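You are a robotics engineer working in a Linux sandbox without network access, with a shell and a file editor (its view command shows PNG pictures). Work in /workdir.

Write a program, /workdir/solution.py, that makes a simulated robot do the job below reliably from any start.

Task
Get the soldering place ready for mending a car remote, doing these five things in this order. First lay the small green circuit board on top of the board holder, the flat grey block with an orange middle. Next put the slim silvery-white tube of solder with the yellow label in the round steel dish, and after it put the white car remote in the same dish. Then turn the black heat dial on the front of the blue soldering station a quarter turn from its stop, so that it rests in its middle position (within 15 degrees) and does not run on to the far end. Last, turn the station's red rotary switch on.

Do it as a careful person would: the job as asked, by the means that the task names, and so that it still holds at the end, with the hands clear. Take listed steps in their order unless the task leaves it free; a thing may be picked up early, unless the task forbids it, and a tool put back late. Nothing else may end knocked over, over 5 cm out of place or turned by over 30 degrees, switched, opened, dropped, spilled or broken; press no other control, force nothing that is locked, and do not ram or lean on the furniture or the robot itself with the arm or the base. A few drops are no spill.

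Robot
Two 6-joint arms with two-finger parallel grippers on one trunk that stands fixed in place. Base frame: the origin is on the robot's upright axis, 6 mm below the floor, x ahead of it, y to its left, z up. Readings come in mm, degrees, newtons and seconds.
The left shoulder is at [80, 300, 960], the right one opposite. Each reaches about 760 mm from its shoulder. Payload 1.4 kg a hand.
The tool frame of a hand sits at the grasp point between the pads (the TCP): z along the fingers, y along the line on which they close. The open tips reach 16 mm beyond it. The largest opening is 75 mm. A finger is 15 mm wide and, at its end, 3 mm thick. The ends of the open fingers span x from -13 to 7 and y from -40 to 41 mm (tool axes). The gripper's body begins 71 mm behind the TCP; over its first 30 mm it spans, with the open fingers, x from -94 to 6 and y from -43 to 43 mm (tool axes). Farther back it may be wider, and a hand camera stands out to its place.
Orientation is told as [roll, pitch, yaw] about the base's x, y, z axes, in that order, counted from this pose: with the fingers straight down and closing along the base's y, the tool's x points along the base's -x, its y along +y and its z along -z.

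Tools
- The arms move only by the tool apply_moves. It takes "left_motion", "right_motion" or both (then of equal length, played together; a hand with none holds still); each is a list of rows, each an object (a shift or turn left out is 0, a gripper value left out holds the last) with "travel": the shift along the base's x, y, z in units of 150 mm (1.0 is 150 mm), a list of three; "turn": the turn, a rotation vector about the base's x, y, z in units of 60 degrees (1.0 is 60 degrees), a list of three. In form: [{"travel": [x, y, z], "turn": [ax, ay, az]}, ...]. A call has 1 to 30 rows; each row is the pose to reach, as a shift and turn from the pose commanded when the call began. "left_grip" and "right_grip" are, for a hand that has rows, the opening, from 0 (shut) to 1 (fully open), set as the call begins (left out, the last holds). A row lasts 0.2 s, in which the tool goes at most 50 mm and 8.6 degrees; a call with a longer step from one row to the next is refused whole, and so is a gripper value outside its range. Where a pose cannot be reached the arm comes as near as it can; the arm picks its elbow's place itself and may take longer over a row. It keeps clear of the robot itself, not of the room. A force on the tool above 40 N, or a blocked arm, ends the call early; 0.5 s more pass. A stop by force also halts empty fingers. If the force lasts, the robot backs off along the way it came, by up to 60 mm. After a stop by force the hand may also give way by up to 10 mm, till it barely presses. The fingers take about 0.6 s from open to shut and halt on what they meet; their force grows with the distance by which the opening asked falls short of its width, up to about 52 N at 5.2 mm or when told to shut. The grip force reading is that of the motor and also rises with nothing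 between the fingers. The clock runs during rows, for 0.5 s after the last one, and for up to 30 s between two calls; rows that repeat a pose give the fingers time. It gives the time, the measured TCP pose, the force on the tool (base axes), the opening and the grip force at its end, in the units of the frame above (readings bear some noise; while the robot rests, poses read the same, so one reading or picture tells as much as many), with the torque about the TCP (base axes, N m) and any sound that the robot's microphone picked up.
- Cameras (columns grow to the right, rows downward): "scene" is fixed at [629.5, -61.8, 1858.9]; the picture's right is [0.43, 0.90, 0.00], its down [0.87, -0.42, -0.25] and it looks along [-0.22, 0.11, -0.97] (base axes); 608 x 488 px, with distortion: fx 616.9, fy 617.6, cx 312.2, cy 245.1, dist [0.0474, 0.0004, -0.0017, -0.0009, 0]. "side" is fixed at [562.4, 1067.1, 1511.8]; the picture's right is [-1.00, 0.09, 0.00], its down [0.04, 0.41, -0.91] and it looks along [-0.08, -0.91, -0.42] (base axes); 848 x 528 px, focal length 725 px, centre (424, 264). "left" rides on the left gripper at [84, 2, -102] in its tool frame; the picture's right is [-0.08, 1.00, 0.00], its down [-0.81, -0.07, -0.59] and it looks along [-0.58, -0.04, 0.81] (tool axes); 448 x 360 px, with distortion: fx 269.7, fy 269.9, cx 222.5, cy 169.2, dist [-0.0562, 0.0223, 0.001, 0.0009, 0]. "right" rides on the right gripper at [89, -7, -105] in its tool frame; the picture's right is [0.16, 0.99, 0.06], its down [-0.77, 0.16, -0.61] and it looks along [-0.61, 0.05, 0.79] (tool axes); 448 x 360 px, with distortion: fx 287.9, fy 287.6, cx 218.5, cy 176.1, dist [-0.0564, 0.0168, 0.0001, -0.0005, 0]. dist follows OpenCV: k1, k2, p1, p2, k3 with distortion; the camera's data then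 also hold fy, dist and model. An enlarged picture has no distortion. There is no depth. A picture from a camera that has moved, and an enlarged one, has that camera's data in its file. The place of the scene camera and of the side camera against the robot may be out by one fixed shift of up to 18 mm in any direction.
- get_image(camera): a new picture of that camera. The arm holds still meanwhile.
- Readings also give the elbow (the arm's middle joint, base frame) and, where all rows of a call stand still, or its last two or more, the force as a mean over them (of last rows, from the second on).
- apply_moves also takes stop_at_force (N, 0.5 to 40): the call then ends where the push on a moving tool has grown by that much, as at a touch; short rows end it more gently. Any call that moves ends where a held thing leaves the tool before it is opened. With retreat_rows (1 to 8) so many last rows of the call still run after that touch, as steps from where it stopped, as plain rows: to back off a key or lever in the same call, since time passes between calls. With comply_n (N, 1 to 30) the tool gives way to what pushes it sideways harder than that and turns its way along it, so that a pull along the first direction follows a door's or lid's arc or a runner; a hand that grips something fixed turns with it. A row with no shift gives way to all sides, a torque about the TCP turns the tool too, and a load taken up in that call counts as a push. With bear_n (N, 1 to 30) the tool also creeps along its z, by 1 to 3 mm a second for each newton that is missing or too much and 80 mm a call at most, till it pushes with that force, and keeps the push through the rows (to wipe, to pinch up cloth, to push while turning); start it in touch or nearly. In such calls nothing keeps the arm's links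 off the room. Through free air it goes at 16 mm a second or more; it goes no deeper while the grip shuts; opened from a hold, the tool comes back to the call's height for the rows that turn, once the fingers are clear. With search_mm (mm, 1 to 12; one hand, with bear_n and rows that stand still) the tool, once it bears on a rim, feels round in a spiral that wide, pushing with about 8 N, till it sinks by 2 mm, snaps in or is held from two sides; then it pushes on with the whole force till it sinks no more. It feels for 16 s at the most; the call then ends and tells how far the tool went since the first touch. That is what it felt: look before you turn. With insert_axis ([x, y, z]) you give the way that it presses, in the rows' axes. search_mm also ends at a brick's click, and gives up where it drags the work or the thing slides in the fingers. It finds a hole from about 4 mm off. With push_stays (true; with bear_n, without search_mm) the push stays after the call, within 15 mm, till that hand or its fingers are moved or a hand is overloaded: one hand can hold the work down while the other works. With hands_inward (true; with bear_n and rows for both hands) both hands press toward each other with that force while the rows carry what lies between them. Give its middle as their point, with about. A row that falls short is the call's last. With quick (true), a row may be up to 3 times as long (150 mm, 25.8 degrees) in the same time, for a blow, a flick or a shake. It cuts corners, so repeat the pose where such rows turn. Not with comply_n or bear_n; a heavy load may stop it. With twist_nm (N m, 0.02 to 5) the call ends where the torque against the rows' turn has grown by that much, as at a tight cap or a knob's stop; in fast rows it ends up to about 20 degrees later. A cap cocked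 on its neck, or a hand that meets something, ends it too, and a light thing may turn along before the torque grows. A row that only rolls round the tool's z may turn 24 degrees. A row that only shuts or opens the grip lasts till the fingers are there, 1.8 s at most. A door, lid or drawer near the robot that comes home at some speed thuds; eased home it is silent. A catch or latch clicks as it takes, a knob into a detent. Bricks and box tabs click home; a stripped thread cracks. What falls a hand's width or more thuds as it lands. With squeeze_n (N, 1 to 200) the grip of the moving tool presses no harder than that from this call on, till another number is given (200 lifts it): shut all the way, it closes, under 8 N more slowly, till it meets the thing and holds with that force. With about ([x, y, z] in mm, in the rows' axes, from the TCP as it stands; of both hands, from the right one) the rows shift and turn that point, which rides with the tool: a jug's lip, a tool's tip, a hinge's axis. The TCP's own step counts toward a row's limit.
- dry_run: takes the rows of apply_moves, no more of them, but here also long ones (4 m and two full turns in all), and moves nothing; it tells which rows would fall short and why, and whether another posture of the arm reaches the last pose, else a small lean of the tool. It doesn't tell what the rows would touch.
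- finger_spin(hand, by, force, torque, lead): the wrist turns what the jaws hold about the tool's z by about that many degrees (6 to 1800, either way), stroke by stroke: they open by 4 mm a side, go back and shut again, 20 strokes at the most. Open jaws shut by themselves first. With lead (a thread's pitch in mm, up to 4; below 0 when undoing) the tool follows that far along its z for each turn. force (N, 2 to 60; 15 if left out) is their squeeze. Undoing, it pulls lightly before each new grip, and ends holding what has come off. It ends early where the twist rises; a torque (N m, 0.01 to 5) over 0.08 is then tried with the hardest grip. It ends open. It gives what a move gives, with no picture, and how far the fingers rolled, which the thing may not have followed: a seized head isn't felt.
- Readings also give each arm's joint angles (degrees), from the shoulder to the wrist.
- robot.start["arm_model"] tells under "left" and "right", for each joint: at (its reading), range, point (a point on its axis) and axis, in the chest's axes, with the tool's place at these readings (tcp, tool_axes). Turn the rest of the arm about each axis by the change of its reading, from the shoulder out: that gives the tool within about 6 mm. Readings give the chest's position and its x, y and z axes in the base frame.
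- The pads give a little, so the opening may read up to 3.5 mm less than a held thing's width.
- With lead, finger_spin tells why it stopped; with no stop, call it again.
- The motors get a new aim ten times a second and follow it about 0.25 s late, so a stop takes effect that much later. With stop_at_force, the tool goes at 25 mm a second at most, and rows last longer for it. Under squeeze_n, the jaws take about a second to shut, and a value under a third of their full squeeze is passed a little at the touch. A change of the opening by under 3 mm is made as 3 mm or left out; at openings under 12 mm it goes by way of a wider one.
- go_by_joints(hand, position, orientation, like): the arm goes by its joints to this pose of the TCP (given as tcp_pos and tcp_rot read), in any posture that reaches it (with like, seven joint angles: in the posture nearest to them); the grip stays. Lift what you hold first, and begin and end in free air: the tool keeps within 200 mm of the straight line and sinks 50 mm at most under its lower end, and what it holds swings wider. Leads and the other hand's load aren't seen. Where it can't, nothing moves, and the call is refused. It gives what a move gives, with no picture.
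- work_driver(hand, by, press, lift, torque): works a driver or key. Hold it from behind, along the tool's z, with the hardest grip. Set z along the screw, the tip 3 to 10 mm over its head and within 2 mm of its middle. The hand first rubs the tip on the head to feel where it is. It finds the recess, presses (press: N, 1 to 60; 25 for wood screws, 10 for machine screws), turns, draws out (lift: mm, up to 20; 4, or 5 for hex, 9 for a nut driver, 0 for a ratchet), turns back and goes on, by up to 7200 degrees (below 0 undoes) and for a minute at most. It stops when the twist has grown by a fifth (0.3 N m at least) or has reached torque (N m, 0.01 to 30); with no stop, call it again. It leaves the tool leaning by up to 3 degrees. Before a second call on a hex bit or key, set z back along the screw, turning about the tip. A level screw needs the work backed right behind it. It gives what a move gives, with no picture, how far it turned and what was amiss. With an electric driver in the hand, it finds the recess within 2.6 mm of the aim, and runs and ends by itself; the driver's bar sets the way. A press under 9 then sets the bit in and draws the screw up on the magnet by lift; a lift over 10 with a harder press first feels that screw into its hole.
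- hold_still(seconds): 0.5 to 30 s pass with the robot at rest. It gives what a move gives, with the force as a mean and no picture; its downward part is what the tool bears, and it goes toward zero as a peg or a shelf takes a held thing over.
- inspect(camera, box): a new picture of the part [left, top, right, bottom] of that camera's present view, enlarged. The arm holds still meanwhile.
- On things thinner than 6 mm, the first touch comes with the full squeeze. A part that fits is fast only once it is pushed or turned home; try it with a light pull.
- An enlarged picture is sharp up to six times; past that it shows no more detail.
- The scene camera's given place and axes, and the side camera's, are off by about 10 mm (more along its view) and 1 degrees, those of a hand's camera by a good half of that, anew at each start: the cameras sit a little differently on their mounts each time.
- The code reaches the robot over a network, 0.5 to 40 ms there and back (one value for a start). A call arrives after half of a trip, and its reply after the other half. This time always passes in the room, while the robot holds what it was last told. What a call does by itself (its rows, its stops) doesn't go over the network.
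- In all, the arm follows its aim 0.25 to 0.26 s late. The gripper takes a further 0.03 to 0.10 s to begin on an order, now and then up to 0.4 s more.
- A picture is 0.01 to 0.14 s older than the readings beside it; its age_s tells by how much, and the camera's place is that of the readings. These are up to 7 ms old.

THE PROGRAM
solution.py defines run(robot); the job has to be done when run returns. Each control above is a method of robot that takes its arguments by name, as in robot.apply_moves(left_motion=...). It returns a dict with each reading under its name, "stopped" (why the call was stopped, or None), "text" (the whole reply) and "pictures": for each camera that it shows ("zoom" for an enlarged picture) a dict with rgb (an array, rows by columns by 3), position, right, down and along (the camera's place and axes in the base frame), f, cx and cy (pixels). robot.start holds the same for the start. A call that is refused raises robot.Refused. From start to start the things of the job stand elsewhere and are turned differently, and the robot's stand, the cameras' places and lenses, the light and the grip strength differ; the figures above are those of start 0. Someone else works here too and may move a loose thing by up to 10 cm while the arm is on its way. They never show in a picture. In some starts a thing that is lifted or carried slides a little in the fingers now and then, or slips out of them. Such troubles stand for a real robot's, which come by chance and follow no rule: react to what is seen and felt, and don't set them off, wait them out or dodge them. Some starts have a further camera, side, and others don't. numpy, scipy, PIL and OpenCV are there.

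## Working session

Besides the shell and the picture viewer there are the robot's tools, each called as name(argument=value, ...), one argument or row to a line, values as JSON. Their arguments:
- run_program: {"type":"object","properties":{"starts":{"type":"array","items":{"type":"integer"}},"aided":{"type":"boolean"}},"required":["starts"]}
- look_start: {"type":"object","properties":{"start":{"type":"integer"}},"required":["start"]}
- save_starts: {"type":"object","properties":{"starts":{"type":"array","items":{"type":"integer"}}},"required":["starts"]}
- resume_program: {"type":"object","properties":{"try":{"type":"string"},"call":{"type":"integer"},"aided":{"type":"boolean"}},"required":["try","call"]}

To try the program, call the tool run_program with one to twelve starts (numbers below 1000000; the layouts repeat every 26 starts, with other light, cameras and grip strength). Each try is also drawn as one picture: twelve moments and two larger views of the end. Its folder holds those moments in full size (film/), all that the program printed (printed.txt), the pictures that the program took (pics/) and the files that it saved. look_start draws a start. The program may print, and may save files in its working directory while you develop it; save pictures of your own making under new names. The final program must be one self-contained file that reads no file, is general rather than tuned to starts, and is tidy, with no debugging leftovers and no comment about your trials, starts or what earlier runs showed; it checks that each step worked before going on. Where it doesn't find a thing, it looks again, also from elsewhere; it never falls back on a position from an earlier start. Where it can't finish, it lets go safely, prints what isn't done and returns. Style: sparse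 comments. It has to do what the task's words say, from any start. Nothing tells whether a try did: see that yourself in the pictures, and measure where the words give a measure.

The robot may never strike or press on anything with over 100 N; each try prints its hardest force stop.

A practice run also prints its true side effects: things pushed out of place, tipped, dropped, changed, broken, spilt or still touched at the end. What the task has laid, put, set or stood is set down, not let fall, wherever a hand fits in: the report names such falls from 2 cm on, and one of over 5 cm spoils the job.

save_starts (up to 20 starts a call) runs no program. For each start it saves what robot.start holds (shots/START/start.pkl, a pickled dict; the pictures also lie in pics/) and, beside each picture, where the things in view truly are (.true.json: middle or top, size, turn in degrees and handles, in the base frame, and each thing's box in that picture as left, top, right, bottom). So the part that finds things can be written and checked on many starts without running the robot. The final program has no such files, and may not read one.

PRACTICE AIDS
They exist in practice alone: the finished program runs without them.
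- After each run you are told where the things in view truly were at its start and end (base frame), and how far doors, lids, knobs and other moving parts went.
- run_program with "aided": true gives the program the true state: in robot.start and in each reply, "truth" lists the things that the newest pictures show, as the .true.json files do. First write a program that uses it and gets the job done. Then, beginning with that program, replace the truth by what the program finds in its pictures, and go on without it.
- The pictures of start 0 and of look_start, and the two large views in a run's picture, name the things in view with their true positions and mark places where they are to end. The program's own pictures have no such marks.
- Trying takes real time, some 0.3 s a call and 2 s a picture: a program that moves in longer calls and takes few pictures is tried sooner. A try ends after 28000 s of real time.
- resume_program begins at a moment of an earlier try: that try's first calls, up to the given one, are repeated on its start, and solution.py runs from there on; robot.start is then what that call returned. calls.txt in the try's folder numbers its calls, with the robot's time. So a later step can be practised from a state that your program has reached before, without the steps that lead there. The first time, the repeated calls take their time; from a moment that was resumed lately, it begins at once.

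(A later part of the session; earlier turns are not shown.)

```bash
cd /workdir && cat src/c_arm.py src/d_rig.py
```

```text
# ---------------------------------------------------------------- arms

class Arm:
    """One arm, moved by true poses. fit: 6 joint offsets, 3 sags, the camera's shift and turn on its mount."""

    def __init__(self, robot, side):
        self.robot, self.side, self.sign = robot, side, SIDES[side]
        self.fit, self.shift = np.zeros(15), np.zeros(3)
        self.lags = JOINT_LAG.copy()
        self.load = np.zeros((0, 4))
        self.parked = self.adrift = False
        self.read(robot.start)
        self.command = point, axes = self.reading
        self.mount = View(robot.start["pictures"][side])
        self.mount.place, self.mount.axes = (self.mount.place - point) @ axes, axes.T @ self.mount.axes

    def read(self, reply):
        side = self.side
        angles = Rotation.from_euler("xyz", reply[side + "_tcp_rot"], degrees=True)
        self.reading = np.array(reply[side + "_tcp_pos"], float), angles.as_matrix() @ TOOL_DOWN
        self.q = np.delete(np.array(reply[side + "_joint angles"], float), 2)
        self.gap = reply[side + "_finger_gap"]

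    def pose(self):
        point, axes = true_pose(self.sign, self.fit, self.q, *self.reading)
        return point + self.shift, axes

    def joints(self, point, axes):
        """The joint readings at a true pose."""
        q = inverse(self.sign, point - self.shift, axes)[0]
        return q - joint_error(self.fit, q - self.fit[:6])

    def lead(self):
        return inverse(self.sign, *self.command)[0] - self.joints(*self.pose())

    def reaches(self, point, axes, spare=4.0, margin=3.0):
        q = self.joints(point, axes)
        within = np.all((q > JOINT_LOW + margin) & (q < JOINT_HIGH - margin), -1) & (q[..., 2] > ELBOW_BEND + 6)
        return within & (inverse(self.sign, point - self.shift, axes)[1] > spare)

    def balls(self, point, axes, gap):
        """Middles and radii of balls that cover fingers, load, hand and wrist at one or many poses."""
        balls = np.r_[finger_balls(gap), self.load, body_balls(self.mount)]
        middles = point[..., None, :] + balls[:, :3] @ np.swapaxes(axes, -1, -2)
        wrist = point - FINGER_OFFSET * axes[..., 0] - HAND * axes[..., 2]
        across = unit(np.cross(UP, wrist - arm_base(self.sign)))
        outer = unit(np.cross(axes[..., 2], across))
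        motors = np.stack([wrist + 35 * outer, wrist + 65 * outer, wrist - WRIST * np.cross(across, outer)], -2)
        return np.concatenate([middles, motors], -2), np.r_[balls[:, 3], 35, 37, 42]

    def play(self, path, gap=None, **options):
        """Runs through commanded joint angles, one row each. False if the robot cut the motion short."""
        poses = [forward(self.sign, np.clip(q, JOINT_LOW + 0.5, JOINT_HIGH - 0.5)) for q in path]
        rows = [row for start, end in zip([self.command] + poses, poses) for row in between(start, end, 48, 8.4)]
        if gap is not None:
            options[self.side + "_grip"] = float(np.clip(gap / FULL_GAP, 0, 1))
        self.parked = False
        for first in range(0, len(rows), 30):
            part = rows[first:first + 30]
            options[self.side + "_motion"] = [{"travel": ((point - self.command[0]) / 150).tolist(),
                                               "turn": (turn_between(self.command[1], axes) / 60).tolist()}
                                              for point, axes in part]
            reply = self.robot.apply_moves(**options)
            self.read(reply)
            if reply["stopped"] or "out of reach" in reply["text"]:
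                self.command, self.adrift = self.reading, True
                return False
            self.command = part[-1]
        return True

    def follow(self, path, **options):
        """Runs through wanted joint readings, leading each moving joint by the lag that its friction causes."""
        last, held = self.joints(*self.pose()), inverse(self.sign, *self.command)[0]
        way, rows = np.zeros(6), []
        for q in path:
            moving = np.abs(q - last) > JOINT_SLACK
            way, last = np.where(moving, np.sign(q - last), way), np.where(moving, q, last)
            rows.append(np.where(way == 0, held, q + way * self.lags))
        return self.play(rows + rows[-1:], **options)

    def glide(self, *poses, step=20.0, **options):
        """Straight lines through true poses."""
        starts = [self.pose()] + list(poses)
        rows = [row for start, end in zip(starts, poses) for row in between(start, end, step, min(step, 7.0))]
        return self.follow([self.joints(*row) for row in rows], **options)

    def lead_for(self, force):
        """How far the soft joints must be led for the tool to push with a force."""
        levers = (forward(self.sign, self.q + np.degrees(1e-3) * np.eye(6))[0] - forward(self.sign, self.q)[0])
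        return np.degrees(levers @ force / JOINT_STIFFNESS)

    def haul(self, way, lift=0.0, step=20.0):
        """Drags a load along a way, lifting with some force; each step keeps the push that the last one needed."""
        point, axes = self.pose()
        if lift and not self.play(inverse(self.sign, *self.command)[0] + np.outer([0.4, 0.8, 1], self.lead_for(lift * UP))):
            return False
        goals = between((point, axes), (point + way, axes), step, 1.0)
        for goal in goals + goals[-1:] * 3:
            if np.linalg.norm((point + way - self.pose()[0])[:2]) < 3 or np.linalg.norm((self.command[0] - self.reading[0])[:2]) > 45:
                break
            change = (self.joints(*goal) - self.joints(*self.pose())) / max(np.linalg.norm(goal[0] - self.pose()[0]) / step, 1)
            if not self.play(inverse(self.sign, *self.command)[0] + np.outer(np.linspace(0.2, 1, 5), change)):
                return False
            print('      haul', (self.pose()[0] - point).round(), (self.command[0] - self.reading[0]).round(), self.gap)  #DEV
        return True

    def rise(self, height, **options):
        point, axes = self.pose()
        if self.reaches(point + height * UP, axes, 1, 1):
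            return self.glide((point + height * UP, axes), step=12, **options)
        angle = np.degrees(height / np.linalg.norm(point - arm_base(self.sign)))
        return self.follow(self.joints(point, axes) + np.linspace(0, angle, 6)[1:, None] * SHOULDER_UP, **options)

    def travel(self, room, point, axes, gap=None, margin=16.0):
        """By the joints to a true pose, with the shoulder raised wherever the way is not clear."""
        if self.adrift:
            self.rise(40)
            self.anchor()
        start, end = inverse(self.sign, *self.pose())[0], inverse(self.sign, point, axes)[0]
        points, frames = forward(self.sign, np.linspace(start, end, 11))
        count = 10 * max(np.linalg.norm(np.diff(points, axis=0), axis=1).max() / 32,
                         max(np.linalg.norm(turn_between(a, b)) for a, b in zip(frames, frames[1:])) / 7.5)
        path, lifts = np.linspace(start, end, int(count) + 2), np.arange(26.0)
        clear = room.clearance(self, *forward(self.sign, path[:, None] + lifts[:, None] * SHOULDER_UP), max(self.gap, gap or 0))
        taper = 6.0 * np.arange(len(path))
        needed = np.minimum(margin, np.minimum(clear[0, 0] + taper, clear[-1, 0] + taper[::-1]))
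        lift = ndimage.maximum_filter1d(lifts[(np.minimum(clear, needed[:, None]) - 0.1 * lifts).argmax(1)], 3)
        lift = np.minimum(np.maximum.accumulate(lift), np.maximum.accumulate(lift[::-1])[::-1])
        if lift.max() > 8: print('   travel lift', lift.max(), 'clear', clear[np.arange(len(path)), lift.astype(int)].min().round())  #DEV
        path = self.joints(*forward(self.sign, np.r_[path + lift[:, None] * SHOULDER_UP, [end]]))
        if not self.follow(np.r_[path[:1], path], gap=gap):
            return False
        if np.any(np.abs(self.lead()) > 2.5 * JOINT_LAG + 0.5):
            print('   strayed', self.lead())  #DEV
            self.anchor()
            return self.glide((point, axes))
        return True

    def settle(self, point, axes, within=1.0, tries=4):
        """Nudges the joints, the light ones first, until friction no longer keeps the tool off the point."""
        for _ in range(tries):
            now, error, lead = self.joints(*self.pose()), point - self.pose()[0], self.lead()
            if np.linalg.norm(error) > 4: print('      settle', error.round(1))  #DEV
            if np.linalg.norm(error) < within:
                break
            levers = (forward(self.sign, now + np.diag(JOINT_EASE))[0] - forward(self.sign, now)[0]).T
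            change = JOINT_EASE * (levers.T @ np.linalg.solve(levers @ levers.T + 0.05 * np.eye(3), error))
            way = np.sign(change)
            nudged = change + way * np.maximum(way * lead, 0.6 * self.lags)
            self.play([now + np.where(np.abs(change) > 0.7 * JOINT_SLACK, nudged, lead)] * 2)

    def grip(self, gap, rows=3, **options):
        return self.play([inverse(self.sign, *self.command)[0]] * rows, gap=gap, **options)

    def relax(self):
        """Takes the push out of the joints."""
        self.play([self.joints(*self.pose())])

    def anchor(self):
        """In free air: makes the commanded pose known exactly."""
        point, axes = self.reading
        angles = Rotation.from_matrix(axes @ TOOL_DOWN).as_euler("xyz", degrees=True)
        self.adrift = False
        try:
            self.read(self.robot.go_by_joints(hand=self.side, position=point.tolist(), orientation=angles.tolist(),
                                              like=np.insert(self.q, 2, 0).tolist()))
            self.command = point, axes
        except self.robot.Refused:
            print('   anchor refused')  #DEV
            self.command = self.reading

    def park(self, room):
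        if self.parked:
            return
        self.shift = np.zeros(3)
        for _ in range(3):
            if self.pose()[0][2] < room.bench + 80:
                self.rise(room.bench + 100 - self.pose()[0][2])
            if self.travel(room, np.array([215.0, 500.0 * self.sign, BENCH_GUESS + 150]), hand_axes(52 * self.sign, 15), margin=35):
                break
        self.anchor()
        self.parked = True


# ---------------------------------------------------------------- calibration

FINGERTIPS = np.array([[4.5, -39.4, 15.0], [4.5, 39.4, 15.0]])
SURVEY_POSES = [(440, 230, 0), (430, 330, -55), (520, 210, 25), (420, 70, 65), (560, 130, -15), (450, 170, -60)]


class Rig:
    """The robot with its arms and cameras in one calibrated frame."""

    SCENE_SPREAD = np.r_[9, 9, 22, [0.8] * 3, 9]
    ARM_SPREAD = np.r_[1.4, 1.2, 1.2, 2.2, 1.6, 1.6, [0.7] * 3, 5, 3.5, 6, [0.4] * 3]

    def __init__(self, robot):
        self.robot = robot
        self.arms = [Arm(robot, side) for side in SIDES]
        self.overview = View(robot.start["pictures"]["scene"])
        self.scene_fit = np.zeros(7)
        self.matches, self.tips = [], {}
        self.tiles, self.map = [], None

    @property
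    def bench(self):
        return BENCH_GUESS + self.scene_fit[6]

    def picture(self, camera, box=None):
        if box is None:
            return View(self.robot.get_image(camera=camera)["pictures"][camera])
        return View(self.robot.inspect(camera=camera, box=[int(edge) for edge in box])["pictures"]["zoom"], True)

    def scene_view(self, point=None, radius=0.0):
        scene = self.overview.moved(self.scene_fit)
        box = np.r_[0, 0, scene.size] if point is None else box_around(scene, point, radius)
        return self.map.balance(self.picture("scene", box).moved(self.scene_fit))

    def scene_tiles(self):
        size = self.overview.size
        corners = [size * start for start in itertools.product([0, 0.45], repeat=2)]
        return [self.picture("scene", np.r_[corner, corner + 0.55 * size]) for corner in corners]

    def mounted(self, arm, view):
        """The view, put where the arm's camera is now."""
        mount, view = arm.mount.moved(arm.fit[9:]), view.moved(np.zeros(6))
        point, axes = arm.pose()
        view.place, view.axes = point + axes @ mount.place, axes @ mount.axes
        return view

    def hand_view(self, arm, point=None, radius=0.0):
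        box = None if point is None else box_around(self.mounted(arm, arm.mount), point, radius)
        view = self.mounted(arm, self.picture(arm.side, box))
        view.hidden = finger_mask(view, arm, 2.0 if arm in self.tips else 7.0)
        return self.map.balance(view)

    def placed_view(self, arm):
        """A hand picture that also renews the arm's calibration where the grain can be matched."""
        view = self.hand_view(arm)
        placed = self.match(arm, view, False)
        if placed is None:
            return view
        self.adjust([arm], False)
        arm.shift = np.zeros(3)
        view, tool = self.mounted(arm, view), arm.pose()[0]
        arm.shift = np.clip(placed.place + placed.axes @ view.axes.T @ (tool - view.place) - tool, -2, 2)
        return self.mounted(arm, view)

    def match(self, arm, view, wide):
        found = self.map.locate(view, wide)
        if found is None: print('   match', arm.side, wide, np.round(getattr(self.map, 'last', 0), 2), found and np.r_[found[0].place - view.place, turn_between(view.axes, found[0].axes)].round(1))  #DEV
        if found is None:
            return None
        placed, points = found
        pixels = placed.project(points)
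        tool = placed.axes @ view.axes.T @ (arm.pose()[0] - view.place)
        wobbles = [np.r_[0.7 * axis, 0, 0, 0] for axis in np.eye(3)]
        wobbles += [np.r_[tool - turn(0.22 * axis) @ tool, 0.22 * axis] for axis in np.eye(3)]
        spread = np.array([(placed.moved(wobble).project(points) - pixels).ravel() for wobble in wobbles])
        weight = np.linalg.inv(np.linalg.cholesky(spread.T @ spread + 0.6 ** 2 * np.eye(pixels.size)))
        in_scene = self.overview.moved(self.scene_fit).project(points)
        self.matches.append((arm, arm.q, arm.reading, pixels, in_scene, weight))
        return placed

    def adjust(self, arms, with_scene):
        """Least squares over all matches for the arms' errors and, if asked, the scene camera and bench height."""
        def split(values):
            return (values[-7:] if with_scene else self.scene_fit), dict(zip(arms, values[:15 * len(arms)].reshape(-1, 15)))

        def errors(values):
            scene_fit, fits = split(values)
            scene = self.overview.moved(scene_fit)
            mounts = {arm: arm.mount.moved(fit[9:]) for arm, fit in fits.items()}
            parts = [scene_fit / self.SCENE_SPREAD] + [fit / self.ARM_SPREAD for fit in fits.values()]
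            parts += [(mounts[arm].project(FINGERTIPS) - self.tips[arm]).ravel() / 0.5 for arm in arms if arm in self.tips]
            for arm, q, reading, pixels, in_scene, weight in self.matches:
                if arm in fits:
                    point, axes = true_pose(arm.sign, fits[arm], q, *reading)
                    points = scene.on_level(in_scene, BENCH_GUESS + scene_fit[6])
                    error = weight @ (mounts[arm].project((points - point) @ axes) - pixels).ravel()
                    parts.append(error / (1 + error @ error / 60) ** 0.25)
            return np.concatenate(parts)

        start = np.concatenate([arm.fit for arm in arms] + [self.scene_fit] * with_scene)
        self.scene_fit, fits = split(least_squares(errors, start, method="lm", ftol=1e-5).x)
        for arm, fit in fits.items():
            arm.fit = fit

    def survey_poses(self, arm):
        for x, y, aside in SURVEY_POSES:
            point = np.array([x, y * arm.sign, self.bench + 120])
            axes = hand_axes(bearing(point - arm_base(arm.sign)) + aside * arm.sign, np.arange(5.0, 60, 2))
            usable = arm.reaches(point, axes, 10, 5)
            if usable.any():
                yield point, axes[usable.argmax()]

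    def redraw_map(self):
        self.map = GrainMap([tile.moved(self.scene_fit) for tile in self.tiles], self.bench)

    def calibrate(self):
        room = Room(self.bench)
        for arm in self.arms:
            arm.park(room)
        self.tiles = self.scene_tiles()
        self.redraw_map()
        room.read(self.scene_view())
        for arm in self.arms:
            views, matched = [], 0
            for pose in self.survey_poses(arm):
                arm.travel(room, *pose, gap=FULL_GAP, margin=40)
                views.append(self.hand_view(arm))
                if (matched >= 2 and self.match(arm, views[-1], False)) or self.match(arm, views[-1], True):
                    matched += 1
                    self.adjust(self.arms, True)
                    self.redraw_map()
            arm.park(room)
            if matched < 2:
                raise Trouble(f"the {arm.side} hand's camera does not recognise the bench")
            tips = find_fingertips(views, arm.mount)
            if tips is not None:
                self.tips[arm] = tips
        self.adjust(self.arms, True)
        self.redraw_map()
        print('scene', self.scene_fit.round(1), len(self.tips))  #DEV


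def box_around(view, point, radius):
    half = radius * view.lens[0, 0] / np.linalg.norm(point - view.place) / view.size[1]
    half = view.size * np.clip(half, 0.085, 0.49)
    middle = np.clip(view.project(point), half, view.size - half)
    return np.r_[middle - half, middle + half]


def finger_mask(view, arm, margin):
    """The pixels that the fingers, their plate and their load hide in their own camera."""
    point, axes = arm.pose()
    fingers, body = finger_balls(arm.gap), body_balls(arm.mount)
    levels = np.unique(fingers[:, 2])
    groups = [fingers[np.isin(fingers[:, 2], pair) & (side * fingers[:, 1] > 0)]
              for pair in zip(levels, levels[1:]) for side in (-1, 1)] + [body[body[:, 2] > -80], arm.load]
    ring = heading(np.arange(0.0, 360, 45)) @ view.axes.T
    mask = np.zeros(view.rgb.shape[:2], np.uint8)
    for balls in filter(len, groups):
        rim = point + balls[:, None, :3] @ axes.T + (balls[:, None, 3:] + margin) * ring
        cv2.fillConvexPoly(mask, cv2.convexHull(np.round(view.project(rim.reshape(-1, 3))).astype(np.int32)), 1)
    return mask > 0


def find_fingertips(views, mount):
    """Pixels of the open fingers' ends, which stay dark in all views while the bench behind them changes."""
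    bright = np.percentile([view.rgb[..., 0] / np.percentile(view.rgb[..., 0], 70) for view in views], 65, axis=0)
    bright = cv2.resize(blur(bright, 0.5), None, fx=4, fy=4, interpolation=cv2.INTER_CUBIC)
    expected = mount.project(FINGERTIPS)
    outward = np.cross(np.r_[expected[1] - expected[0], 0], UP)[:2]
    outward /= np.linalg.norm(outward)
    pixels = (np.dstack(np.meshgrid(*map(np.arange, bright.shape[::-1]))) - 1.5) / 4
    tips = []
    for guess in expected:
        near = np.linalg.norm(pixels - guess + 15 * outward, axis=2) < 50
        finger = pixels[largest(near & morph(bright < np.percentile(bright[near], [2, 55]).mean(), cv2.MORPH_OPEN, 3))]
        tips.append(finger[finger @ outward > np.max(finger @ outward) - 3].mean(0))
    off = tips - expected
    return np.array(tips) if np.abs(off).max() < 32 and abs((off[0] - off[1]) @ outward) < 5 else None
```

```bash
cd /workdir && cat src/e_vision.py
```

```text
# ---------------------------------------------------------------- finding things

def ramp(*values):
    """Soft 'and' of conditions, each given as a signed margin: from -1 (no) to 1 (yes)."""
    return np.clip(np.minimum.reduce(values), -1, 1)


def is_green(tone):
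    return ramp((-tone[..., 1] - 0.18) / 0.12, (tone[..., 2] - 0.05) / 0.08)


def is_orange(tone):
    return ramp((tone[..., 1] - 0.3) / 0.08, (tone[..., 2] - 0.27) / 0.1)


def is_red(tone):
    return ramp((tone[..., 1] - 0.5) / 0.15, (tone[..., 1] - tone[..., 2] - 0.45) / 0.15)


def is_blue(tone):
    return ramp((-tone[..., 1] - tone[..., 2] - 0.25) / 0.1, (-tone[..., 2] - 0.03) / 0.05)


def is_yellow(tone):
    return ramp((tone[..., 2] - tone[..., 1] - 0.22) / 0.07, (tone[..., 0] + 0.25) / 0.15, (0.2 - np.abs(tone[..., 1])) / 0.07)


def is_grey(tone):
    return ramp((0.21 - np.abs(tone[..., 1] + tone[..., 2])) / 0.07, (0.25 - np.abs(tone[..., 1])) / 0.07)


def is_white(tone):
    grey = ramp(is_grey(tone), (tone[..., 0] + 0.4) / 0.15)
    return np.where(grey > 0, grey * np.clip(0.35 + 2 * tone[..., 0], 0.35, 1), grey)


def is_bright(tone):
    return ramp(is_grey(tone) + 0.5, (tone[..., 0] - 0.22) / 0.1)


class Evidence:
    """Per-pixel votes for a colour, summed quickly within outlines."""

    def __init__(self, votes):
        self.sums = np.cumsum(np.pad(votes, ((0, 0), (1, 1))), 1)

    def spans(self, pixels, rows):
        start = cv2.convexHull(pixels.astype(np.float32))[:, 0]
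        edge = np.roll(start, 1, 0) - start
        share = (rows[:, None] - start[:, 1]) / (edge[:, 1] + 1e-6)
        crossing, hit = start[:, 0] + share * edge[:, 0], (share >= 0) & (share <= 1)
        return np.where(hit, crossing, 1e9).min(1), np.where(hit, crossing, -1e9).max(1)

    def total(self, rows, left, right):
        ends = np.clip(np.array([left, np.maximum(left, right)]) + 0.5, 0, self.sums.shape[1] - 2)
        whole, part = ends.astype(int), ends % 1
        sums = self.sums[rows, whole] * (1 - part) + self.sums[rows, whole + 1] * part
        return float(np.sum(sums[1] - sums[0]))

    def within(self, first, second=None):
        """The votes in the convex hull of some pixels, or in the union of two such hulls."""
        heights = first[:, 1] if second is None else np.r_[first[:, 1], second[:, 1]]
        rows = np.arange(max(int(heights.min()), 0), min(int(heights.max()) + 1, len(self.sums)))
        one = self.spans(first, rows)
        if second is None:
            return self.total(rows, *one)
        two = self.spans(second, rows)
        both = np.maximum(one[0], two[0]), np.minimum(one[1], two[1])
        return self.total(rows, *one) + self.total(rows, *two) - self.total(rows, *both)


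def hull_area(pixels):
    return cv2.contourArea(cv2.convexHull(pixels.astype(np.float32)))


def climb(score, start, steps):
    for scale in (1.0, 0.4):
        options = {"initial_simplex": np.r_[[start], start + scale * np.diag(steps)], "xatol": 0.05, "fatol": np.inf}
        start = minimize(lambda values: -score(values), start, method="Nelder-Mead", options=options).x
    return start


Fit = namedtuple("Fit", "quality foot yaw size")


class Thing:
    """A loose thing as an upright rounded box whose coloured part reaches from low to high above its foot."""

    name, usual_size, corner, low, high, height = "", (0, 0), 0, 0, 0, 0
    hollow, grey, wire = False, True, 0.0

    def __init__(self):
        self.size, self.foot, self.yaw = np.array(self.usual_size, float), None, 0.0

    def colour(self, tone):
        return is_white(tone)

    def core(self, tone):
        return self.colour(tone)

    def outline(self, foot, yaw, size, margin=0.0, heights=None):
        arc = heading(np.linspace(0, 90, 9 if self.corner > 20 else 4) + np.arange(0, 360, 90)[:, None])
        radius = min(self.corner, size.min() / 2)
        ring = (np.sign(arc.mean(1, keepdims=True)) * np.r_[size / 2 - radius, 0] + (radius + margin) * arc).reshape(-1, 3)
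        return foot + np.concatenate([ring + z * UP for z in heights or (self.low, self.high)]) @ about("z", yaw).T

    def hull(self):
        return self.outline(self.foot, self.yaw, self.size, heights=(0, self.height))

    def holds(self):
        """Tool poses in the thing's own frame that pinch it from above, with widths and a cost."""
        turned, lean, bank = box_corners(self.turns, range(-30, 49, 6), self.banks).T
        axes, widths = hand_axes(turned, lean, 0 * lean, bank), np.where(turned % 180 == 0, self.size[1], self.size[0])
        x, y, z = axes[:, 2].T
        tip_height = self.tip_height + np.maximum(7 * x, -6 * x) + (widths / 2 + 3) * np.abs(y)
        pad = self.height / 2 * UP + np.clip(60 * x / self.height, -4.5, 4.5)[:, None] * axes[..., 0]
        points = pad + ((tip_height - pad[:, 2]) / z - TIP)[:, None] * axes[..., 2]
        return points, axes, widths, 0.25 * np.abs(lean) + 0.04 * bank ** 2 + np.abs(bank) + 20 * (turned % 180 > 0)

    def candidates(self, view, level):
        """Places and headings of patches that have this thing's colour and size."""
        corner = np.r_[GrainMap.CORNER, level + self.high]
        votes, inside = view.plan(np.where(view.hidden, -1, self.core(view.tone)).astype(np.float32), corner, GrainMap.SHAPE, 1.0)
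        mask = morph(ndimage.binary_fill_holes(morph(inside & (votes > 0), cv2.MORPH_CLOSE, 3)), cv2.MORPH_OPEN, 3)
        for contour in cv2.findContours(mask.astype(np.uint8), cv2.RETR_EXTERNAL, cv2.CHAIN_APPROX_NONE)[0]:
            middle, size, yaw = cv2.minAreaRect(contour[..., ::-1].copy())
            if np.all(np.abs(np.sort(size)[::-1] - self.usual_size) < 7 + 0.17 * np.array(self.usual_size)):
                yield np.r_[corner[:2] + middle, level], yaw + 90 * (size[1] > size[0])

    def fit(self, view, foot, yaw, sized=False):
        """Fits the silhouette near a guess; gives how well it stands out (up to 1), foot, heading and size."""
        votes, shown = self.colour(view.tone), 1.0 - view.hidden
        holes, _ = ndimage.label((votes <= 0) & ~view.hidden)
        small = np.bincount(holes.ravel()) < 0.5 * hull_area(view.project(self.outline(foot, yaw, self.size)))
        votes = np.where((holes > 0) & small[holes] & ~morph(view.wood, cv2.MORPH_OPEN, 4), 1, votes)
        evidence, agree, seen = Evidence(votes * shown), Evidence((votes > 0) * shown), Evidence(shown)
        alike = Evidence(((votes > 0) | (is_blue(view.tone) > 0)) * shown)

        def unpack(values):
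            return foot + np.r_[values[:2], 0], yaw + values[2], np.abs(self.size + values[3:]) if sized else self.size

        best = unpack(climb(lambda values: evidence.within(view.project(self.outline(*unpack(values)))),
                            np.zeros(3 + 2 * sized), [3, 3, 4] + [2, 2] * sized))
        inner, outer = view.project(self.outline(*best)), view.project(self.outline(*best, margin=7))
        if seen.within(inner) < 0.3 * hull_area(inner) + 1 or np.any(np.abs(best[2] / self.usual_size - 1) > 0.3):
            return Fit(0.0, *best)
        around = (alike.within(outer) - alike.within(inner)) / (seen.within(outer) - seen.within(inner) + 1)
        return Fit(agree.within(inner) / seen.within(inner) - 0.5 * around, *best)

    def search(self, view, level):
        return [self.fit(view, *candidate) for candidate in self.candidates(view, level)]

    def adopt(self, *fits):
        """Takes the best of some fits as where the thing is; False if none is good."""
        best = max(fits, key=lambda fit: fit.quality, default=None)
        if best is None or best.quality < 0.85 or self.foot is not None and np.linalg.norm(best.foot - self.foot) > 4: print('   fit', self.name, *[np.round(v, 2) for v in best or ()], best and self.foot is not None and (best.foot - self.foot).round(1))  #DEV
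        if best is None or best.quality < 0.68:
            return False
        self.foot, self.yaw, self.size = best.foot, self.yaw + wrap(best.yaw - self.yaw, 180), best.size
        return True


class Board(Thing):
    name, usual_size, corner, low, high, height = "circuit board", (44, 26), 5, 0, 1.8, 3
    grey, turns, banks, tip_height, press = False, [0, 90, 180, 270], [0], 0.0, 3.5

    def colour(self, tone):
        return is_green(tone)


class Holder(Thing):
    """Found by its orange tray."""

    name, usual_size, corner, low, high, height = "board holder", (56, 39), 1, 14, 22, 24
    grey, laden, floor = False, False, 19.0

    def colour(self, tone):
        return np.maximum(is_orange(tone), is_green(tone)) if self.laden else is_orange(tone)

    def hull(self):
        return self.outline(self.foot, self.yaw, self.size * [1.82, 2.12], heights=(0, self.height))


class Tube(Thing):
    """Its heading points to the end from which the solder wire sticks out."""

    name, usual_size, corner, low, high, height = "solder tube", (80, 16), 3, 1, 15, 16
    turns, banks, tip_height, press, wire = [0, 180], range(-32, 33, 8), 1.5, 1.0, 35.0

    def colour(self, tone):
        return np.maximum(is_white(tone), is_yellow(tone))

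    def core(self, tone):
        return np.maximum(is_bright(tone), is_yellow(tone))

    def hull(self):
        return np.r_[super().hull(), [self.foot + (self.size[0] / 2 + self.wire) * heading(self.yaw)]]

    def face_wire(self, view):
        logs = np.log(blur(view.rgb, 0.6) + 4)
        along, across = np.meshgrid(np.arange(6, self.wire - 5), np.arange(-5, 5.1, 0.25), indexing="ij")
        strip = np.dstack([along + self.size[0] / 2, across, 0 * along + self.height / 2])
        ridges = []
        for yaw in (self.yaw, self.yaw + 180):
            pixels = view.project(self.foot + strip @ about("z", yaw).T).astype(np.float32)
            profile = np.median(cv2.remap(logs, pixels, None, cv2.INTER_LINEAR), 0)
            ridge = profile[6:-6] - (profile[:-12] + profile[12:]) / 2
            ridges.append(np.max(np.abs(ridge.mean(1)) + 2 * (ridge[:, 2] - ridge[:, 0])
                                 - np.abs(profile[:-12] - profile[12:]).max(1)))
        self.yaw += 180 * (ridges[1] > ridges[0])
        if max(ridges) < 3 * min(ridges) + 0.1: print('   wire', np.round(ridges, 2), round(wrap(self.yaw)))  #DEV


class Remote(Thing):
    name, usual_size, corner, low, high, height = "car remote", (65, 34), 12, 2, 12, 14
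    turns, banks, tip_height, press = [0, 180], [-6, 0, 6], 1.0, 0.5

    def core(self, tone):
        return is_bright(tone)


class Dish(Thing):
    name, usual_size, corner, low, high, height = "steel dish", (150, 150), 90, 43, 43, 46
    hollow, floor, floor_radius, slope, press = True, 14.0, 62.0, 15.0, 0.0

    def colour(self, tone):
        return is_grey(tone)

    def fit(self, view, foot, yaw, sized=False):
        return super().fit(view, foot, yaw)._replace(yaw=0.0)

    def holds(self):
        side, around, lean = box_corners([-1, 1], range(0, 360, 15), range(-24, 43, 6)).T
        axes = hand_axes(around - 90 * side, lean, 0 * lean, -side * self.slope)
        wall = (self.size[0] / 2 - 3) * heading(around) + (self.high - 6) * UP
        return wall - 10 * axes[..., 2], axes, 0 * lean + 4.0, 0.5 * np.abs(lean)

    def candidates(self, view, level):
        corner, shape = np.r_[GrainMap.CORNER, level + self.high], tuple(n // 3 for n in GrainMap.SHAPE)
        steel = np.where(view.hidden, 0.5, (is_grey(view.tone) > 0) * np.clip(2 * view.tone[..., 0] + 2, 0, 1))
        steel, inside = view.plan(blur(steel, 1.5), corner, shape, 3.0)
        radius = 3 * np.hypot(*np.mgrid[-32:33, -32:33]) - self.size[0] / 2
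        middle, ring = radius < -4, (radius > 5) & (radius < 20)
        score = cv2.filter2D(np.where(inside, steel, 0.5), -1, middle / middle.sum() - ring / ring.sum())
        if score.max() > 0.4:
            yield np.r_[corner[:2] + 3 * np.array(np.unravel_index(score.argmax(), shape)), level], 0.0

    def content(self, view, thing):
        """Fits a thing inside the dish by its four edges, as its colour does not stand out there."""
        grid = np.insert(np.moveaxis(np.mgrid[-80:81, -80:81], 0, -1), 2, 0, -1)
        light = np.log(blur(view.rgb, 1.2).mean(2) + 8)
        (length, width), fits = np.round(thing.size).astype(int), []
        for yaw in np.arange(0.0, 180, 3):
            feet = self.foot + self.floor * UP + grid @ about("z", yaw).T
            image = cv2.remap(light, view.project(feet + 0.6 * thing.height * UP).astype(np.float32), None, cv2.INTER_LINEAR)
            along, across = np.abs(np.gradient(blur(image, 0.6)))
            ends = cv2.blur(cv2.dilate(np.clip(25 * (along - across), 0, 1), np.ones((5, 1))), (width // 2, 1))
            sides = cv2.blur(cv2.dilate(np.clip(25 * (across - along), 0, 1), np.ones((1, 3))), (1, length - 2 * thing.corner))
            edges = [np.roll(ends, k * (length // 2), 0) for k in (-1, 1)] + [np.roll(sides, k * (width // 2), 1) for k in (-1, 1)]
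            score = blur((np.min(edges, 0) + np.mean(edges, 0)) / 2, 0.7) * (np.linalg.norm(grid, axis=-1) < 50)
            fits.append(Fit(score.max(), feet.reshape(-1, 3)[score.argmax()], yaw, thing.size))
        return max(fits, key=lambda fit: fit.quality)


class Knob:
    """A disc with a fin and a white mark. Axes: x into the panel, y to the left, z up; angles run clockwise."""

    DISC, FRONT = 9.0, 24.0

    def __init__(self, name, aside, radius, fin, mark, travel):
        self.name, self.middle, self.angle, self.travel = name, np.array([0.0, aside, 0.0]), 0.0, travel
        self.thickness, self.length = fin
        ring = about("x", np.arange(0.0, 360, 15))[..., 2]
        self.disc = np.concatenate([(radius - cut) * ring - [out, 0, 0] for out, cut in ((0, 0), (self.DISC - 1, 0), (self.DISC, 1))])
        self.fin = np.concatenate([box_corners([-out], *np.outer(np.array(fin) / 2 - cut, [-1, 1]))
                                   for out, cut in ((self.DISC, 0.3), (self.FRONT - 1.3, 0.3), (self.FRONT, 1.3))])
        self.mark = box_corners([-self.FRONT - 0.3], [-1, 1], mark)

    def pixels(self, view, origin, yaw, angle):
        return [view.project(origin + (self.middle + part @ about("x", angle).T) @ about("z", yaw).T)
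                for part in (self.disc, self.fin, self.mark)]

    def votes(self, view, evidence, origin, yaw, angle):
        *body, mark = self.pixels(view, origin, yaw, angle)
        return evidence[self].within(*body) + 8 * evidence["marks"].within(mark)


class Station:
    """The soldering station; its origin lies where the dial's axis meets the front panel."""

    name, hollow, KNOB_HEIGHT = "soldering station", False, 30.0
    BODY = np.r_[box_corners([0, 120], [-80, 22], [-24, 74]), box_corners([6, 114], [-86, 28], [-24, 74]),
                 box_corners([6, 114], [-80, 22], [80])]

    def __init__(self):
        self.dial = Knob("heat dial", 0.0, 11.7, (7.3, 22.0), (2, 10), 180.0)
        self.switch = Knob("red switch", -58.0, 15.3, (8.0, 30.0), (3, 13), 90.0)
        self.knobs = [self.dial, self.switch]
        self.origin, self.yaw = None, 0.0

    def point(self, local):
        return self.origin + np.asarray(local, float) @ about("z", self.yaw).T

    def hull(self):
        return self.point(box_corners([-Knob.FRONT, 120], [-87, 29], [-self.KNOB_HEIGHT, 80]))

    def spot(self, view, level):
        """Finds the station by a red patch beside a blue one; False if there is none."""
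        corner = np.r_[GrainMap.CORNER, level + self.KNOB_HEIGHT]
        colours = np.dstack([is_red(view.tone), is_blue(view.tone)]).astype(np.float32)
        votes, inside = view.plan(colours, corner, GrainMap.SHAPE, 1.0)
        score = blur(inside & (votes[..., 0] > 0), 10) * np.minimum(blur(inside & (votes[..., 1] > 0), 30), 0.05) / 0.05
        if score.max() < 0.25:
            return False
        self.origin = corner + np.r_[np.unravel_index(score.argmax(), score.shape), 0] + [10, 0, 0] - self.switch.middle
        self.place(view)
        return True

    def evidence(self, view):
        tone, shown = view.tone, 1.0 - view.hidden
        light, blue = np.log(blur(view.rgb[..., 1], 0.7) + 4), is_blue(tone)
        light -= np.median(light[blue >= min(blue.max(), 0.5)])
        black = ramp(-blue, (0.22 - tone[..., 1] - tone[..., 2]) / 0.08, (-0.05 - light) / 0.2)
        scale = view.lens[0, 0] / np.linalg.norm(self.origin - view.place)
        marks = ramp((cv2.morphologyEx(light, cv2.MORPH_TOPHAT, disc(2.2 * scale)) - 0.5) / 0.2)
        votes = {self.dial: black, self.switch: is_red(tone), "marks": marks, "body": np.maximum(blue, 0) - view.wood}
        return {part: Evidence(vote * shown) for part, vote in votes.items()}

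    def place(self, view):
        """Fits the heading by the whole body and then the place by the knobs, in a view from above."""
        evidence, switch = self.evidence(view), self.point(self.switch.middle)

        def unpack(values):
            return switch + np.r_[values[:2], 0] - about("z", values[2]) @ self.switch.middle, values[2]

        def knobs(values):
            return sum(weight * evidence[knob].within(*knob.pixels(view, *unpack(values), knob.angle)[:2])
                       for knob, weight in zip(self.knobs, (0.2, 1)))

        def whole(values):
            origin, yaw = unpack(values)
            return knobs(values) + 0.3 * evidence["body"].within(view.project(origin + self.BODY @ about("z", yaw).T))

        best = climb(whole, max(box_corners([-6, 0, 6], [-6, 0, 6], range(-40, 41, 5)), key=whole), [2, 2, 2])
        best[:2] = climb(lambda values: knobs(np.r_[values, best[2]]), best[:2], [1, 1])
        self.origin, self.yaw = unpack(best)

    def sight(self, view, knob, reach):
        """Fits a knob in a near view. Gives how far off it seems, mostly along the panel, and its angle; or None."""
        evidence, shown = self.evidence(view), Evidence(1.0 - view.hidden)
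        ray = (self.point(knob.middle) - view.place) @ about("z", self.yaw)
        across = np.linalg.svd([ray * [4, 1, 1]])[2][1:]

        def unpack(values):
            return self.point(values[:2] @ across), self.yaw, values[2]

        def score(values):
            return knob.votes(view, evidence, *unpack(values))

        steps = np.arange(-reach, reach + 1, 2.0)
        starts = [max(box_corners(steps, steps, [angle]), key=score) for angle in np.arange(0, knob.travel + 1, 45)]
        best = max((climb(score, start, [1, 1, 10]) for start in starts), key=score)
        *body, mark = knob.pixels(view, *unpack(best))
        shares = evidence[knob].within(*body) / (shown.within(*body) + 50), evidence["marks"].within(mark) / (hull_area(mark) + 1)
        print('   sight', knob.name, ((unpack(best)[0] - self.origin)).round(1), best[2].round(), np.round(shares, 2))  #DEV
        if shares[0] < 0.3 or shares[1] < 0.1 or np.abs(best[:2]).max() > reach + 3:
            return None
        return unpack(best)[0] - self.origin, best[2]
```

```bash
cd /workdir && cat src/f_place.py
```

```text
# ---------------------------------------------------------------- knowing the workplace

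class Workplace:
    """Where the things are, and the room that they leave."""

    def __init__(self, rig):
        self.rig, self.room = rig, Room(rig.bench)
        self.station, self.dish, self.holder = Station(), Dish(), Holder()
        self.board, self.tube, self.remote = Board(), Tube(), Remote()
        self.loose = [self.dish, self.holder, self.board, self.tube, self.remote]
        self.stowed, self.closeups = {}, {}

    def park(self):
        for arm in self.rig.arms:
            arm.park(self.room)

    def survey(self, *wanted):
        """Looks over the bench with the arms out of the way; gives the things that it found."""
        self.park()
        overview, station = self.rig.scene_view(), self.station
        self.room, self.closeups = Room(self.rig.bench), {}
        self.room.read(overview)
        if not station.spot(overview, self.rig.bench) and station.origin is None:
            if not any(station.spot(view, self.rig.bench) for view in self.hand_views()):
                raise Trouble("the soldering station is nowhere to be seen")
            self.park()
        elif station in wanted:
            station.place(self.rig.scene_view(station.hull().mean(0), 105))
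        self.room.enter(station)
        found = [station]
        for thing in self.loose:
            if thing not in self.stowed and self.find(thing, overview, thing in wanted):
                self.room.enter(thing)
                found.append(thing)
        self.room.read(overview, found)
        self.enter_stowed()
        return found

    def enter_stowed(self):
        for thing, (base, offset) in self.stowed.items():
            thing.foot = base.foot + offset
            self.room.enter(thing)

    def aside(self, thing, point):
        """How far a point is, on the ground plan, from a thing that the room knows."""
        return self.room.distance(point * [1, 1, 0], {"bench", *self.room.blocks} - {thing.name})

    def in_dish(self, point):
        return self.dish.name in self.room.blocks and np.linalg.norm((point - self.dish.foot)[:2]) < self.dish.size[0] / 2

    def plausible(self, thing, point):
        if self.room.inland(point) < -5 or self.aside(self.station, point) < 0:
            return False
        return thing in (self.dish, self.board) or not self.in_dish(point)

    def level_at(self, thing, point):
        if thing in (self.holder, self.dish):
            return self.rig.bench
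        return self.rig.bench + self.holder.low * (self.aside(self.holder, point) < 0) + self.dish.floor * self.in_dish(point)

    def clear_view(self, thing, view):
        """The view without the floor and the other things, from which a grey thing would not stand out."""
        if not thing.grey:
            return view
        beyond = self.room.inland(view.on_level(view.pixels(), self.rig.bench)) < 3
        doubtful = (beyond & (is_bright(view.tone) < 0)).astype(np.uint8)
        for other in self.loose:
            if other is not thing and other.name in self.room.blocks and other not in self.stowed:
                pixels = view.project(other.hull())
                if np.abs(pixels).max() < 5000:
                    cv2.fillConvexPoly(doubtful, cv2.convexHull(pixels.astype(np.int32)), 1)
        view = view.moved(np.zeros(6))
        view.hidden = view.hidden | (doubtful > 0) & ~view.wood
        return view

    def fits(self, thing, view):
        return [fit for fit in thing.search(self.clear_view(thing, view), self.rig.bench) if self.plausible(thing, fit.foot)]

    def find(self, thing, overview, closely):
        fits = []
        if thing.foot is not None:
            again = thing.fit(self.clear_view(thing, overview), thing.foot, thing.yaw)
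            if self.plausible(thing, again.foot):
                if not closely and again.quality > 0.55 and np.linalg.norm(again.foot - thing.foot) < 5:
                    return True
                fits.append(again)
        for guess in sorted(fits + self.fits(thing, overview), key=lambda fit: -fit.quality)[:3]:
            if guess.quality < 0.3:
                break
            view = self.rig.scene_view(guess.foot, thing.size[0] / 2 + 50)
            foot = np.r_[guess.foot[:2], self.level_at(thing, guess.foot)]
            if thing.adopt(thing.fit(self.clear_view(thing, view), foot, guess.yaw, sized=thing is self.holder)):
                if thing.wire:
                    thing.face_wire(view)
                self.closeups[thing] = view
                return True
        return False

    def confirm(self, thing, view):
        """Refines a thing's place by a hand's view; False, and no change, if it is not about there."""
        fit = thing.fit(self.clear_view(thing, view), thing.foot, thing.yaw)
        change, ray = fit.foot - thing.foot, unit(thing.foot - view.place) * [1, 1, 0]
        print('   confirm', thing.name, round(fit.quality, 2), (fit.foot - thing.foot).round(1), round(fit.yaw - thing.yaw, 1))  #DEV
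        if fit.quality < 0.6 or np.linalg.norm(change) > 10 + 6 * thing.hollow or abs(fit.yaw - thing.yaw) > 10:
            return False
        thing.foot = thing.foot + (0.2 if thing.hollow else 0.8) * (change - ray * (change @ ray))
        return True

    def recognise(self, thing, view):
        """Looks for a thing anywhere in a view."""
        if not thing.adopt(*self.fits(thing, view)):
            return False
        self.room.enter(thing)
        self.enter_stowed()
        return True

    def hand_views(self):
        """Pictures from the hands as they tour the bench."""
        for arm in self.rig.arms:
            for pose in self.rig.survey_poses(arm):
                arm.travel(self.room, *pose, gap=FULL_GAP, margin=40)
                yield self.rig.placed_view(arm)
            arm.park(self.room)

    def seek(self, thing):
        for view in self.hand_views():
            if self.recognise(thing, view):
                self.closeups[thing] = view
                return self.park()
        raise Trouble(f"the {thing.name} is nowhere to be seen")

    def rests_on(self, thing, base):
        view = self.closeups[base]
        if base.hollow:
            return thing.adopt(base.content(view, thing))
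        fit = thing.fit(view, base.foot + base.floor * UP, base.yaw)
        return np.linalg.norm((fit.foot - base.foot)[:2]) < 11 and thing.adopt(fit)

    def stow(self, thing, base):
        """Puts a thing on or in a base, trying again until the cameras show it there."""
        mover, released = Mover(self, thing), False
        for tries_left in range(9, -1, -1):
            found = self.survey(thing, base)
            if base not in found:
                self.seek(base)
            if (thing not in found or not base.hollow) and self.rests_on(thing, base):
                break
            if released and base.hollow and thing not in found:
                break
            if not tries_left:
                raise Trouble(f"the {thing.name} could not be brought to the {base.name}")
            if thing not in found:
                self.seek(thing)
            released = mover.move_to(base)
            self.holder.laden = True
        self.stowed[thing] = base, thing.foot - base.foot
        self.enter_stowed()


# ---------------------------------------------------------------- moving things

Spots = namedtuple("Spots", "feet yaws costs hover")


class Mover:
    """Moves one thing by one of its holds."""

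    HOVER, PLAY, SQUEEZE, GOOD = 45.0, 16.0, 32.0, 70.0

    def __init__(self, place, thing):
        self.place, self.rig, self.thing = place, place.rig, thing
        self.points, self.axes, self.widths, self.awkward = thing.holds()
        self.arm, self.hold, self.doubted = None, 0, np.zeros(3)

    def pose(self, foot, yaw, hold):
        return foot + (about("z", yaw) @ self.points[hold][..., None])[..., 0], about("z", yaw) @ self.axes[hold]

    def costs(self, spots, play):
        """What it costs to hold the thing at each spot, by arm, spot and hold."""
        point, axes = self.pose(spots.feet[:, None], spots.yaws[:, None], slice(None))
        costs = np.full((2,) + point.shape[:2], np.inf)
        for arm, cost in zip(self.rig.arms, costs):
            usable = arm.reaches(point - 4 * UP, axes) & arm.reaches(point + spots.hover * UP, axes)
            for width in np.unique(self.widths):
                some = usable & (self.widths == width)
                clear, free = (self.place.room.clearance(arm, point[some], axes[some], width + play, touching, [self.thing.name])
                               for touching in (["bench", "leads", Tube.name, Holder.name], ["bench"]))
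                stretch = np.maximum(30 - inverse(arm.sign, point[some], axes[some])[1], 0)
                cost[some] = (0.5 * stretch + 2 * np.maximum(12 - clear, 0) + 25 * np.maximum(3 - clear, 0)
                              + 4 * np.clip(3 - free, 0, 6) * (play == self.PLAY))
        return costs + spots.costs[:, None] + self.awkward / 2

    def here(self):
        return Spots(self.thing.foot[None], np.array([self.thing.yaw]), np.zeros(1), self.HOVER)

    def spots_on(self, base):
        if base is None:
            return self.bench_spots()
        if base.hollow:
            return self.dish_spots(base)
        return Spots(np.array([base.foot + (base.height + 1.5) * UP] * 2), base.yaw + np.array([0.0, 180]), np.zeros(2), 28.0)

    def dish_spots(self, dish):
        """Places on the dish's floor that are clear of its wall and of what lies there."""
        thing, yaws = self.thing, np.arange(0.0, 360, 15)
        others = [other for other, (base, _) in self.place.stowed.items() if base is dish]
        if not others:
            across = heading(yaws + 90)
            feet = dish.foot - thing.wire / 2 * heading(yaws) + 12 * np.sign(across[:, :1] + 0.01) * across
            return Spots(feet + dish.floor * UP, yaws, 0 * yaws, dish.height + 10.0)
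        offsets = box_corners(range(-44, 45, 4), range(-44, 45, 4), [0, 9])
        rim = np.r_[thing.outline(np.zeros(3), 0, thing.size, heights=(0,)),
                    box_corners([-12, 0, 12], [-thing.size[1] / 2 - 5, thing.size[1] / 2 + 5], [0])]
        rims = offsets[:, None] + (rim @ about("z", -yaws))[:, None]
        margins = [dish.floor_radius + 2 - np.linalg.norm(rims, axis=-1)] + [self.place.aside(other, dish.foot + rims) for other in others]
        costs = 2.5 * offsets[:, 2] - 4 * np.min(margins, (0, -1))
        yaw, offset = np.unravel_index(np.argsort(costs, None)[:240], costs.shape)
        return Spots(dish.foot + offsets[offset] + dish.floor * UP, yaws[yaw], costs[yaw, offset] - costs.min(), dish.height + 10.0)

    def bench_spots(self):
        room = self.place.room
        feet = box_corners(range(360, 621, 20), range(-240, 241, 20), [room.bench])
        space = np.minimum(room.distance(feet, ["bench", self.thing.name]), room.inland(feet))
        costs = 3 * np.maximum(self.thing.size[0] / 2 + self.thing.wire / 2 + 10 - space, 0)
        chosen = []
        for k in np.argsort(costs + 0.05 * (feet[:, 0] + np.abs(feet[:, 1]))):
            if len(chosen) < 8 and all(np.linalg.norm(feet[k] - feet[other]) > 50 for other in chosen):
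                chosen.append(k)
        index, yaws = box_corners(chosen, range(0, 360, 30)).T
        return Spots(feet[index.astype(int)], yaws, costs[index.astype(int)], 25.0)

    def plan(self, base):
        """Chooses arm and hold. Gives None, or a spot where the thing must be put down for a new grasp."""
        start, end = self.costs(self.here(), self.PLAY)[:, 0], self.costs(self.spots_on(base), 6).min(1)
        total, relay = start + end, None
        if total.min() > self.GOOD:
            spots = self.bench_spots()
            halfway = self.costs(spots._replace(hover=self.HOVER), self.PLAY)
            both = start[:, None] + halfway + (halfway + end[:, None]).min((0, 2))[:, None]
            print('   relay', both.min().round(), 'direct', total.min().round())  #DEV
            if both.min() + 20 < total.min():
                k = both.min((0, 2)).argmin()
                total, relay = both[:, k], Spots(spots.feet[k:k + 1], spots.yaws[k:k + 1], np.zeros(1), spots.hover)
        if total.min() > 6 * self.GOOD:
            raise Trouble(f"no arm can take the {self.thing.name} to the {base.name}")
        side, self.hold = np.unravel_index(total.argmin(), total.shape)
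        self.arm = self.rig.arms[side]
        print('plan', self.thing.name, self.arm.side, 'cost', total.min().round(), 'z', self.axes[self.hold][:, 2].round(2), relay and (relay.feet.round(), relay.yaws))  #DEV
        return relay

    def holding(self):
        return not self.arm.adrift and -6 < self.arm.gap - self.widths[self.hold] < 4

    def pick(self, lift=24.0):
        arm, thing, room = self.arm, self.thing, self.place.room
        point, axes = self.pose(thing.foot, thing.yaw, self.hold)
        if not arm.travel(room, point + self.HOVER * UP, axes, gap=FULL_GAP):
            return False
        if not self.place.confirm(thing, self.rig.placed_view(arm)) and np.linalg.norm(thing.foot - self.doubted) > 3:
            self.doubted = thing.foot
            return False
        point, axes = self.pose(thing.foot, thing.yaw, self.hold)
        above = point + min(thing.height + 6, 22) * UP
        if arm.glide((above, axes), step=10, gap=self.widths[self.hold] + self.PLAY):
            arm.settle(above, axes, 1.5, 2)
            if arm.glide((point - thing.press * UP, axes), step=5) and np.linalg.norm(arm.pose()[0] - point) < 7:
                arm.grip(0, 7, squeeze_n=self.SQUEEZE)
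        print('   shut', arm.gap, (arm.pose()[0] - point).round(1))  #DEV
        if self.holding():
            hull = (thing.hull() - point) @ axes
            arm.load = np.insert(np.r_[hull, (hull + hull.mean(0)) / 2], 3, 1.0, 1)
            del room.blocks[thing.name]
            arm.rise(lift)
        if not self.holding():
            self.awkward += 15 * (np.linalg.norm(self.axes - self.axes[self.hold], axis=(1, 2)) < 0.35)
        return self.holding()

    def carry(self, spots):
        """Takes the thing to just above the best of some spots; gives that spot, or None."""
        costs = self.costs(spots, 6)[self.rig.arms.index(self.arm), :, self.hold]
        print('   carry cost', costs.min().round())  #DEV
        if costs.min() > 6 * self.GOOD:
            return None
        spot = spots.feet[costs.argmin()], spots.yaws[costs.argmin()]
        point, axes = self.pose(*spot, self.hold)
        return spot if self.arm.travel(self.place.room, point + spots.hover * UP, axes, margin=12) else None

    def carry_to(self, base):
        """Carries the thing over its base and follows the base if that has been moved."""
        start, trusted = self.arm.pose(), False
        for _ in range(4):
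            spot, foot = self.carry(self.spots_on(base)), base.foot
            if spot is None:
                return None
            view = self.rig.placed_view(self.arm)
            if self.place.confirm(base, view) or trusted:
                return spot[0] + base.foot - foot, spot[1]
            if not self.place.recognise(base, view):
                self.arm.travel(self.place.room, start[0] + 30 * UP, start[1])
                if not (self.holding() and self.place.recognise(base, self.rig.scene_view())):
                    return None
                trusted = np.linalg.norm(base.foot - foot) < 5
        return None

    def set_down(self, foot, yaw, sink):
        arm = self.arm
        point, axes = self.pose(foot, yaw, self.hold)
        if arm.glide((point + 8 * UP, axes), step=10):
            arm.settle(point + 8 * UP, axes, 1.5, 2)
            arm.glide((point - sink * UP, axes), step=4)
        print('   set down', (arm.pose()[0] - point).round(1), arm.gap)  #DEV
        self.thing.foot, self.thing.yaw = foot, yaw

    def let_go(self):
        arm = self.arm
        arm.load = np.zeros((0, 4))
        arm.grip(max(arm.gap + 9, 14), 4)
        arm.rise(self.rig.bench + 80 - arm.pose()[0][2])

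    def move_to(self, base):
        """One attempt, which may end with the thing on the bench. True if it was released on the base."""
        relay = self.plan(base)
        spot = self.carry_to(base) if self.pick() and relay is None else None
        arrived = spot is not None and self.holding()
        if len(self.arm.load) and self.holding() and not arrived:
            spot = self.carry(relay or self.bench_spots())
        if spot is not None and self.holding():
            self.set_down(*spot, 0 if arrived and not base.hollow else 2)
        self.let_go()
        return arrived

    def shift_costs(self, offsets):
        """What it costs to shift the thing by each offset without turning it, by arm, offset and hold."""
        thing, room = self.thing, self.place.room
        ways = thing.foot + np.linspace(0, 1, 5)[:, None, None] * offsets
        space = room.distance(ways, ["bench", "leads", thing.name, Tube.name, Remote.name]) - thing.size[0] / 2
        free = (space.min(0) >= np.minimum(space[0], 8)) & (room.inland(ways[-1]) >= min(room.inland(thing.foot), 50))
        spots = Spots(ways[-1], np.full(len(offsets), thing.yaw), np.where(free, 0, np.inf), 20.0)
        return self.costs(self.here(), self.PLAY) + self.costs(spots, self.PLAY)

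    def shift(self, offset):
        """Slides the thing a little way over the bench."""
        costs = self.shift_costs(offset[None])[:, 0]
        print('shift', self.thing.name, offset.round(), 'cost', costs.min().round())  #DEV
        if costs.min() > 6 * self.GOOD:
            raise Trouble(f"the {self.thing.name} cannot be shifted")
        side, self.hold = np.unravel_index(costs.argmin(), costs.shape)
        self.arm = self.rig.arms[side]
        if self.pick(5.0) and self.arm.haul(offset, step=30.0):
            self.arm.relax()
            self.thing.foot = self.thing.foot + offset
        self.let_go()
```

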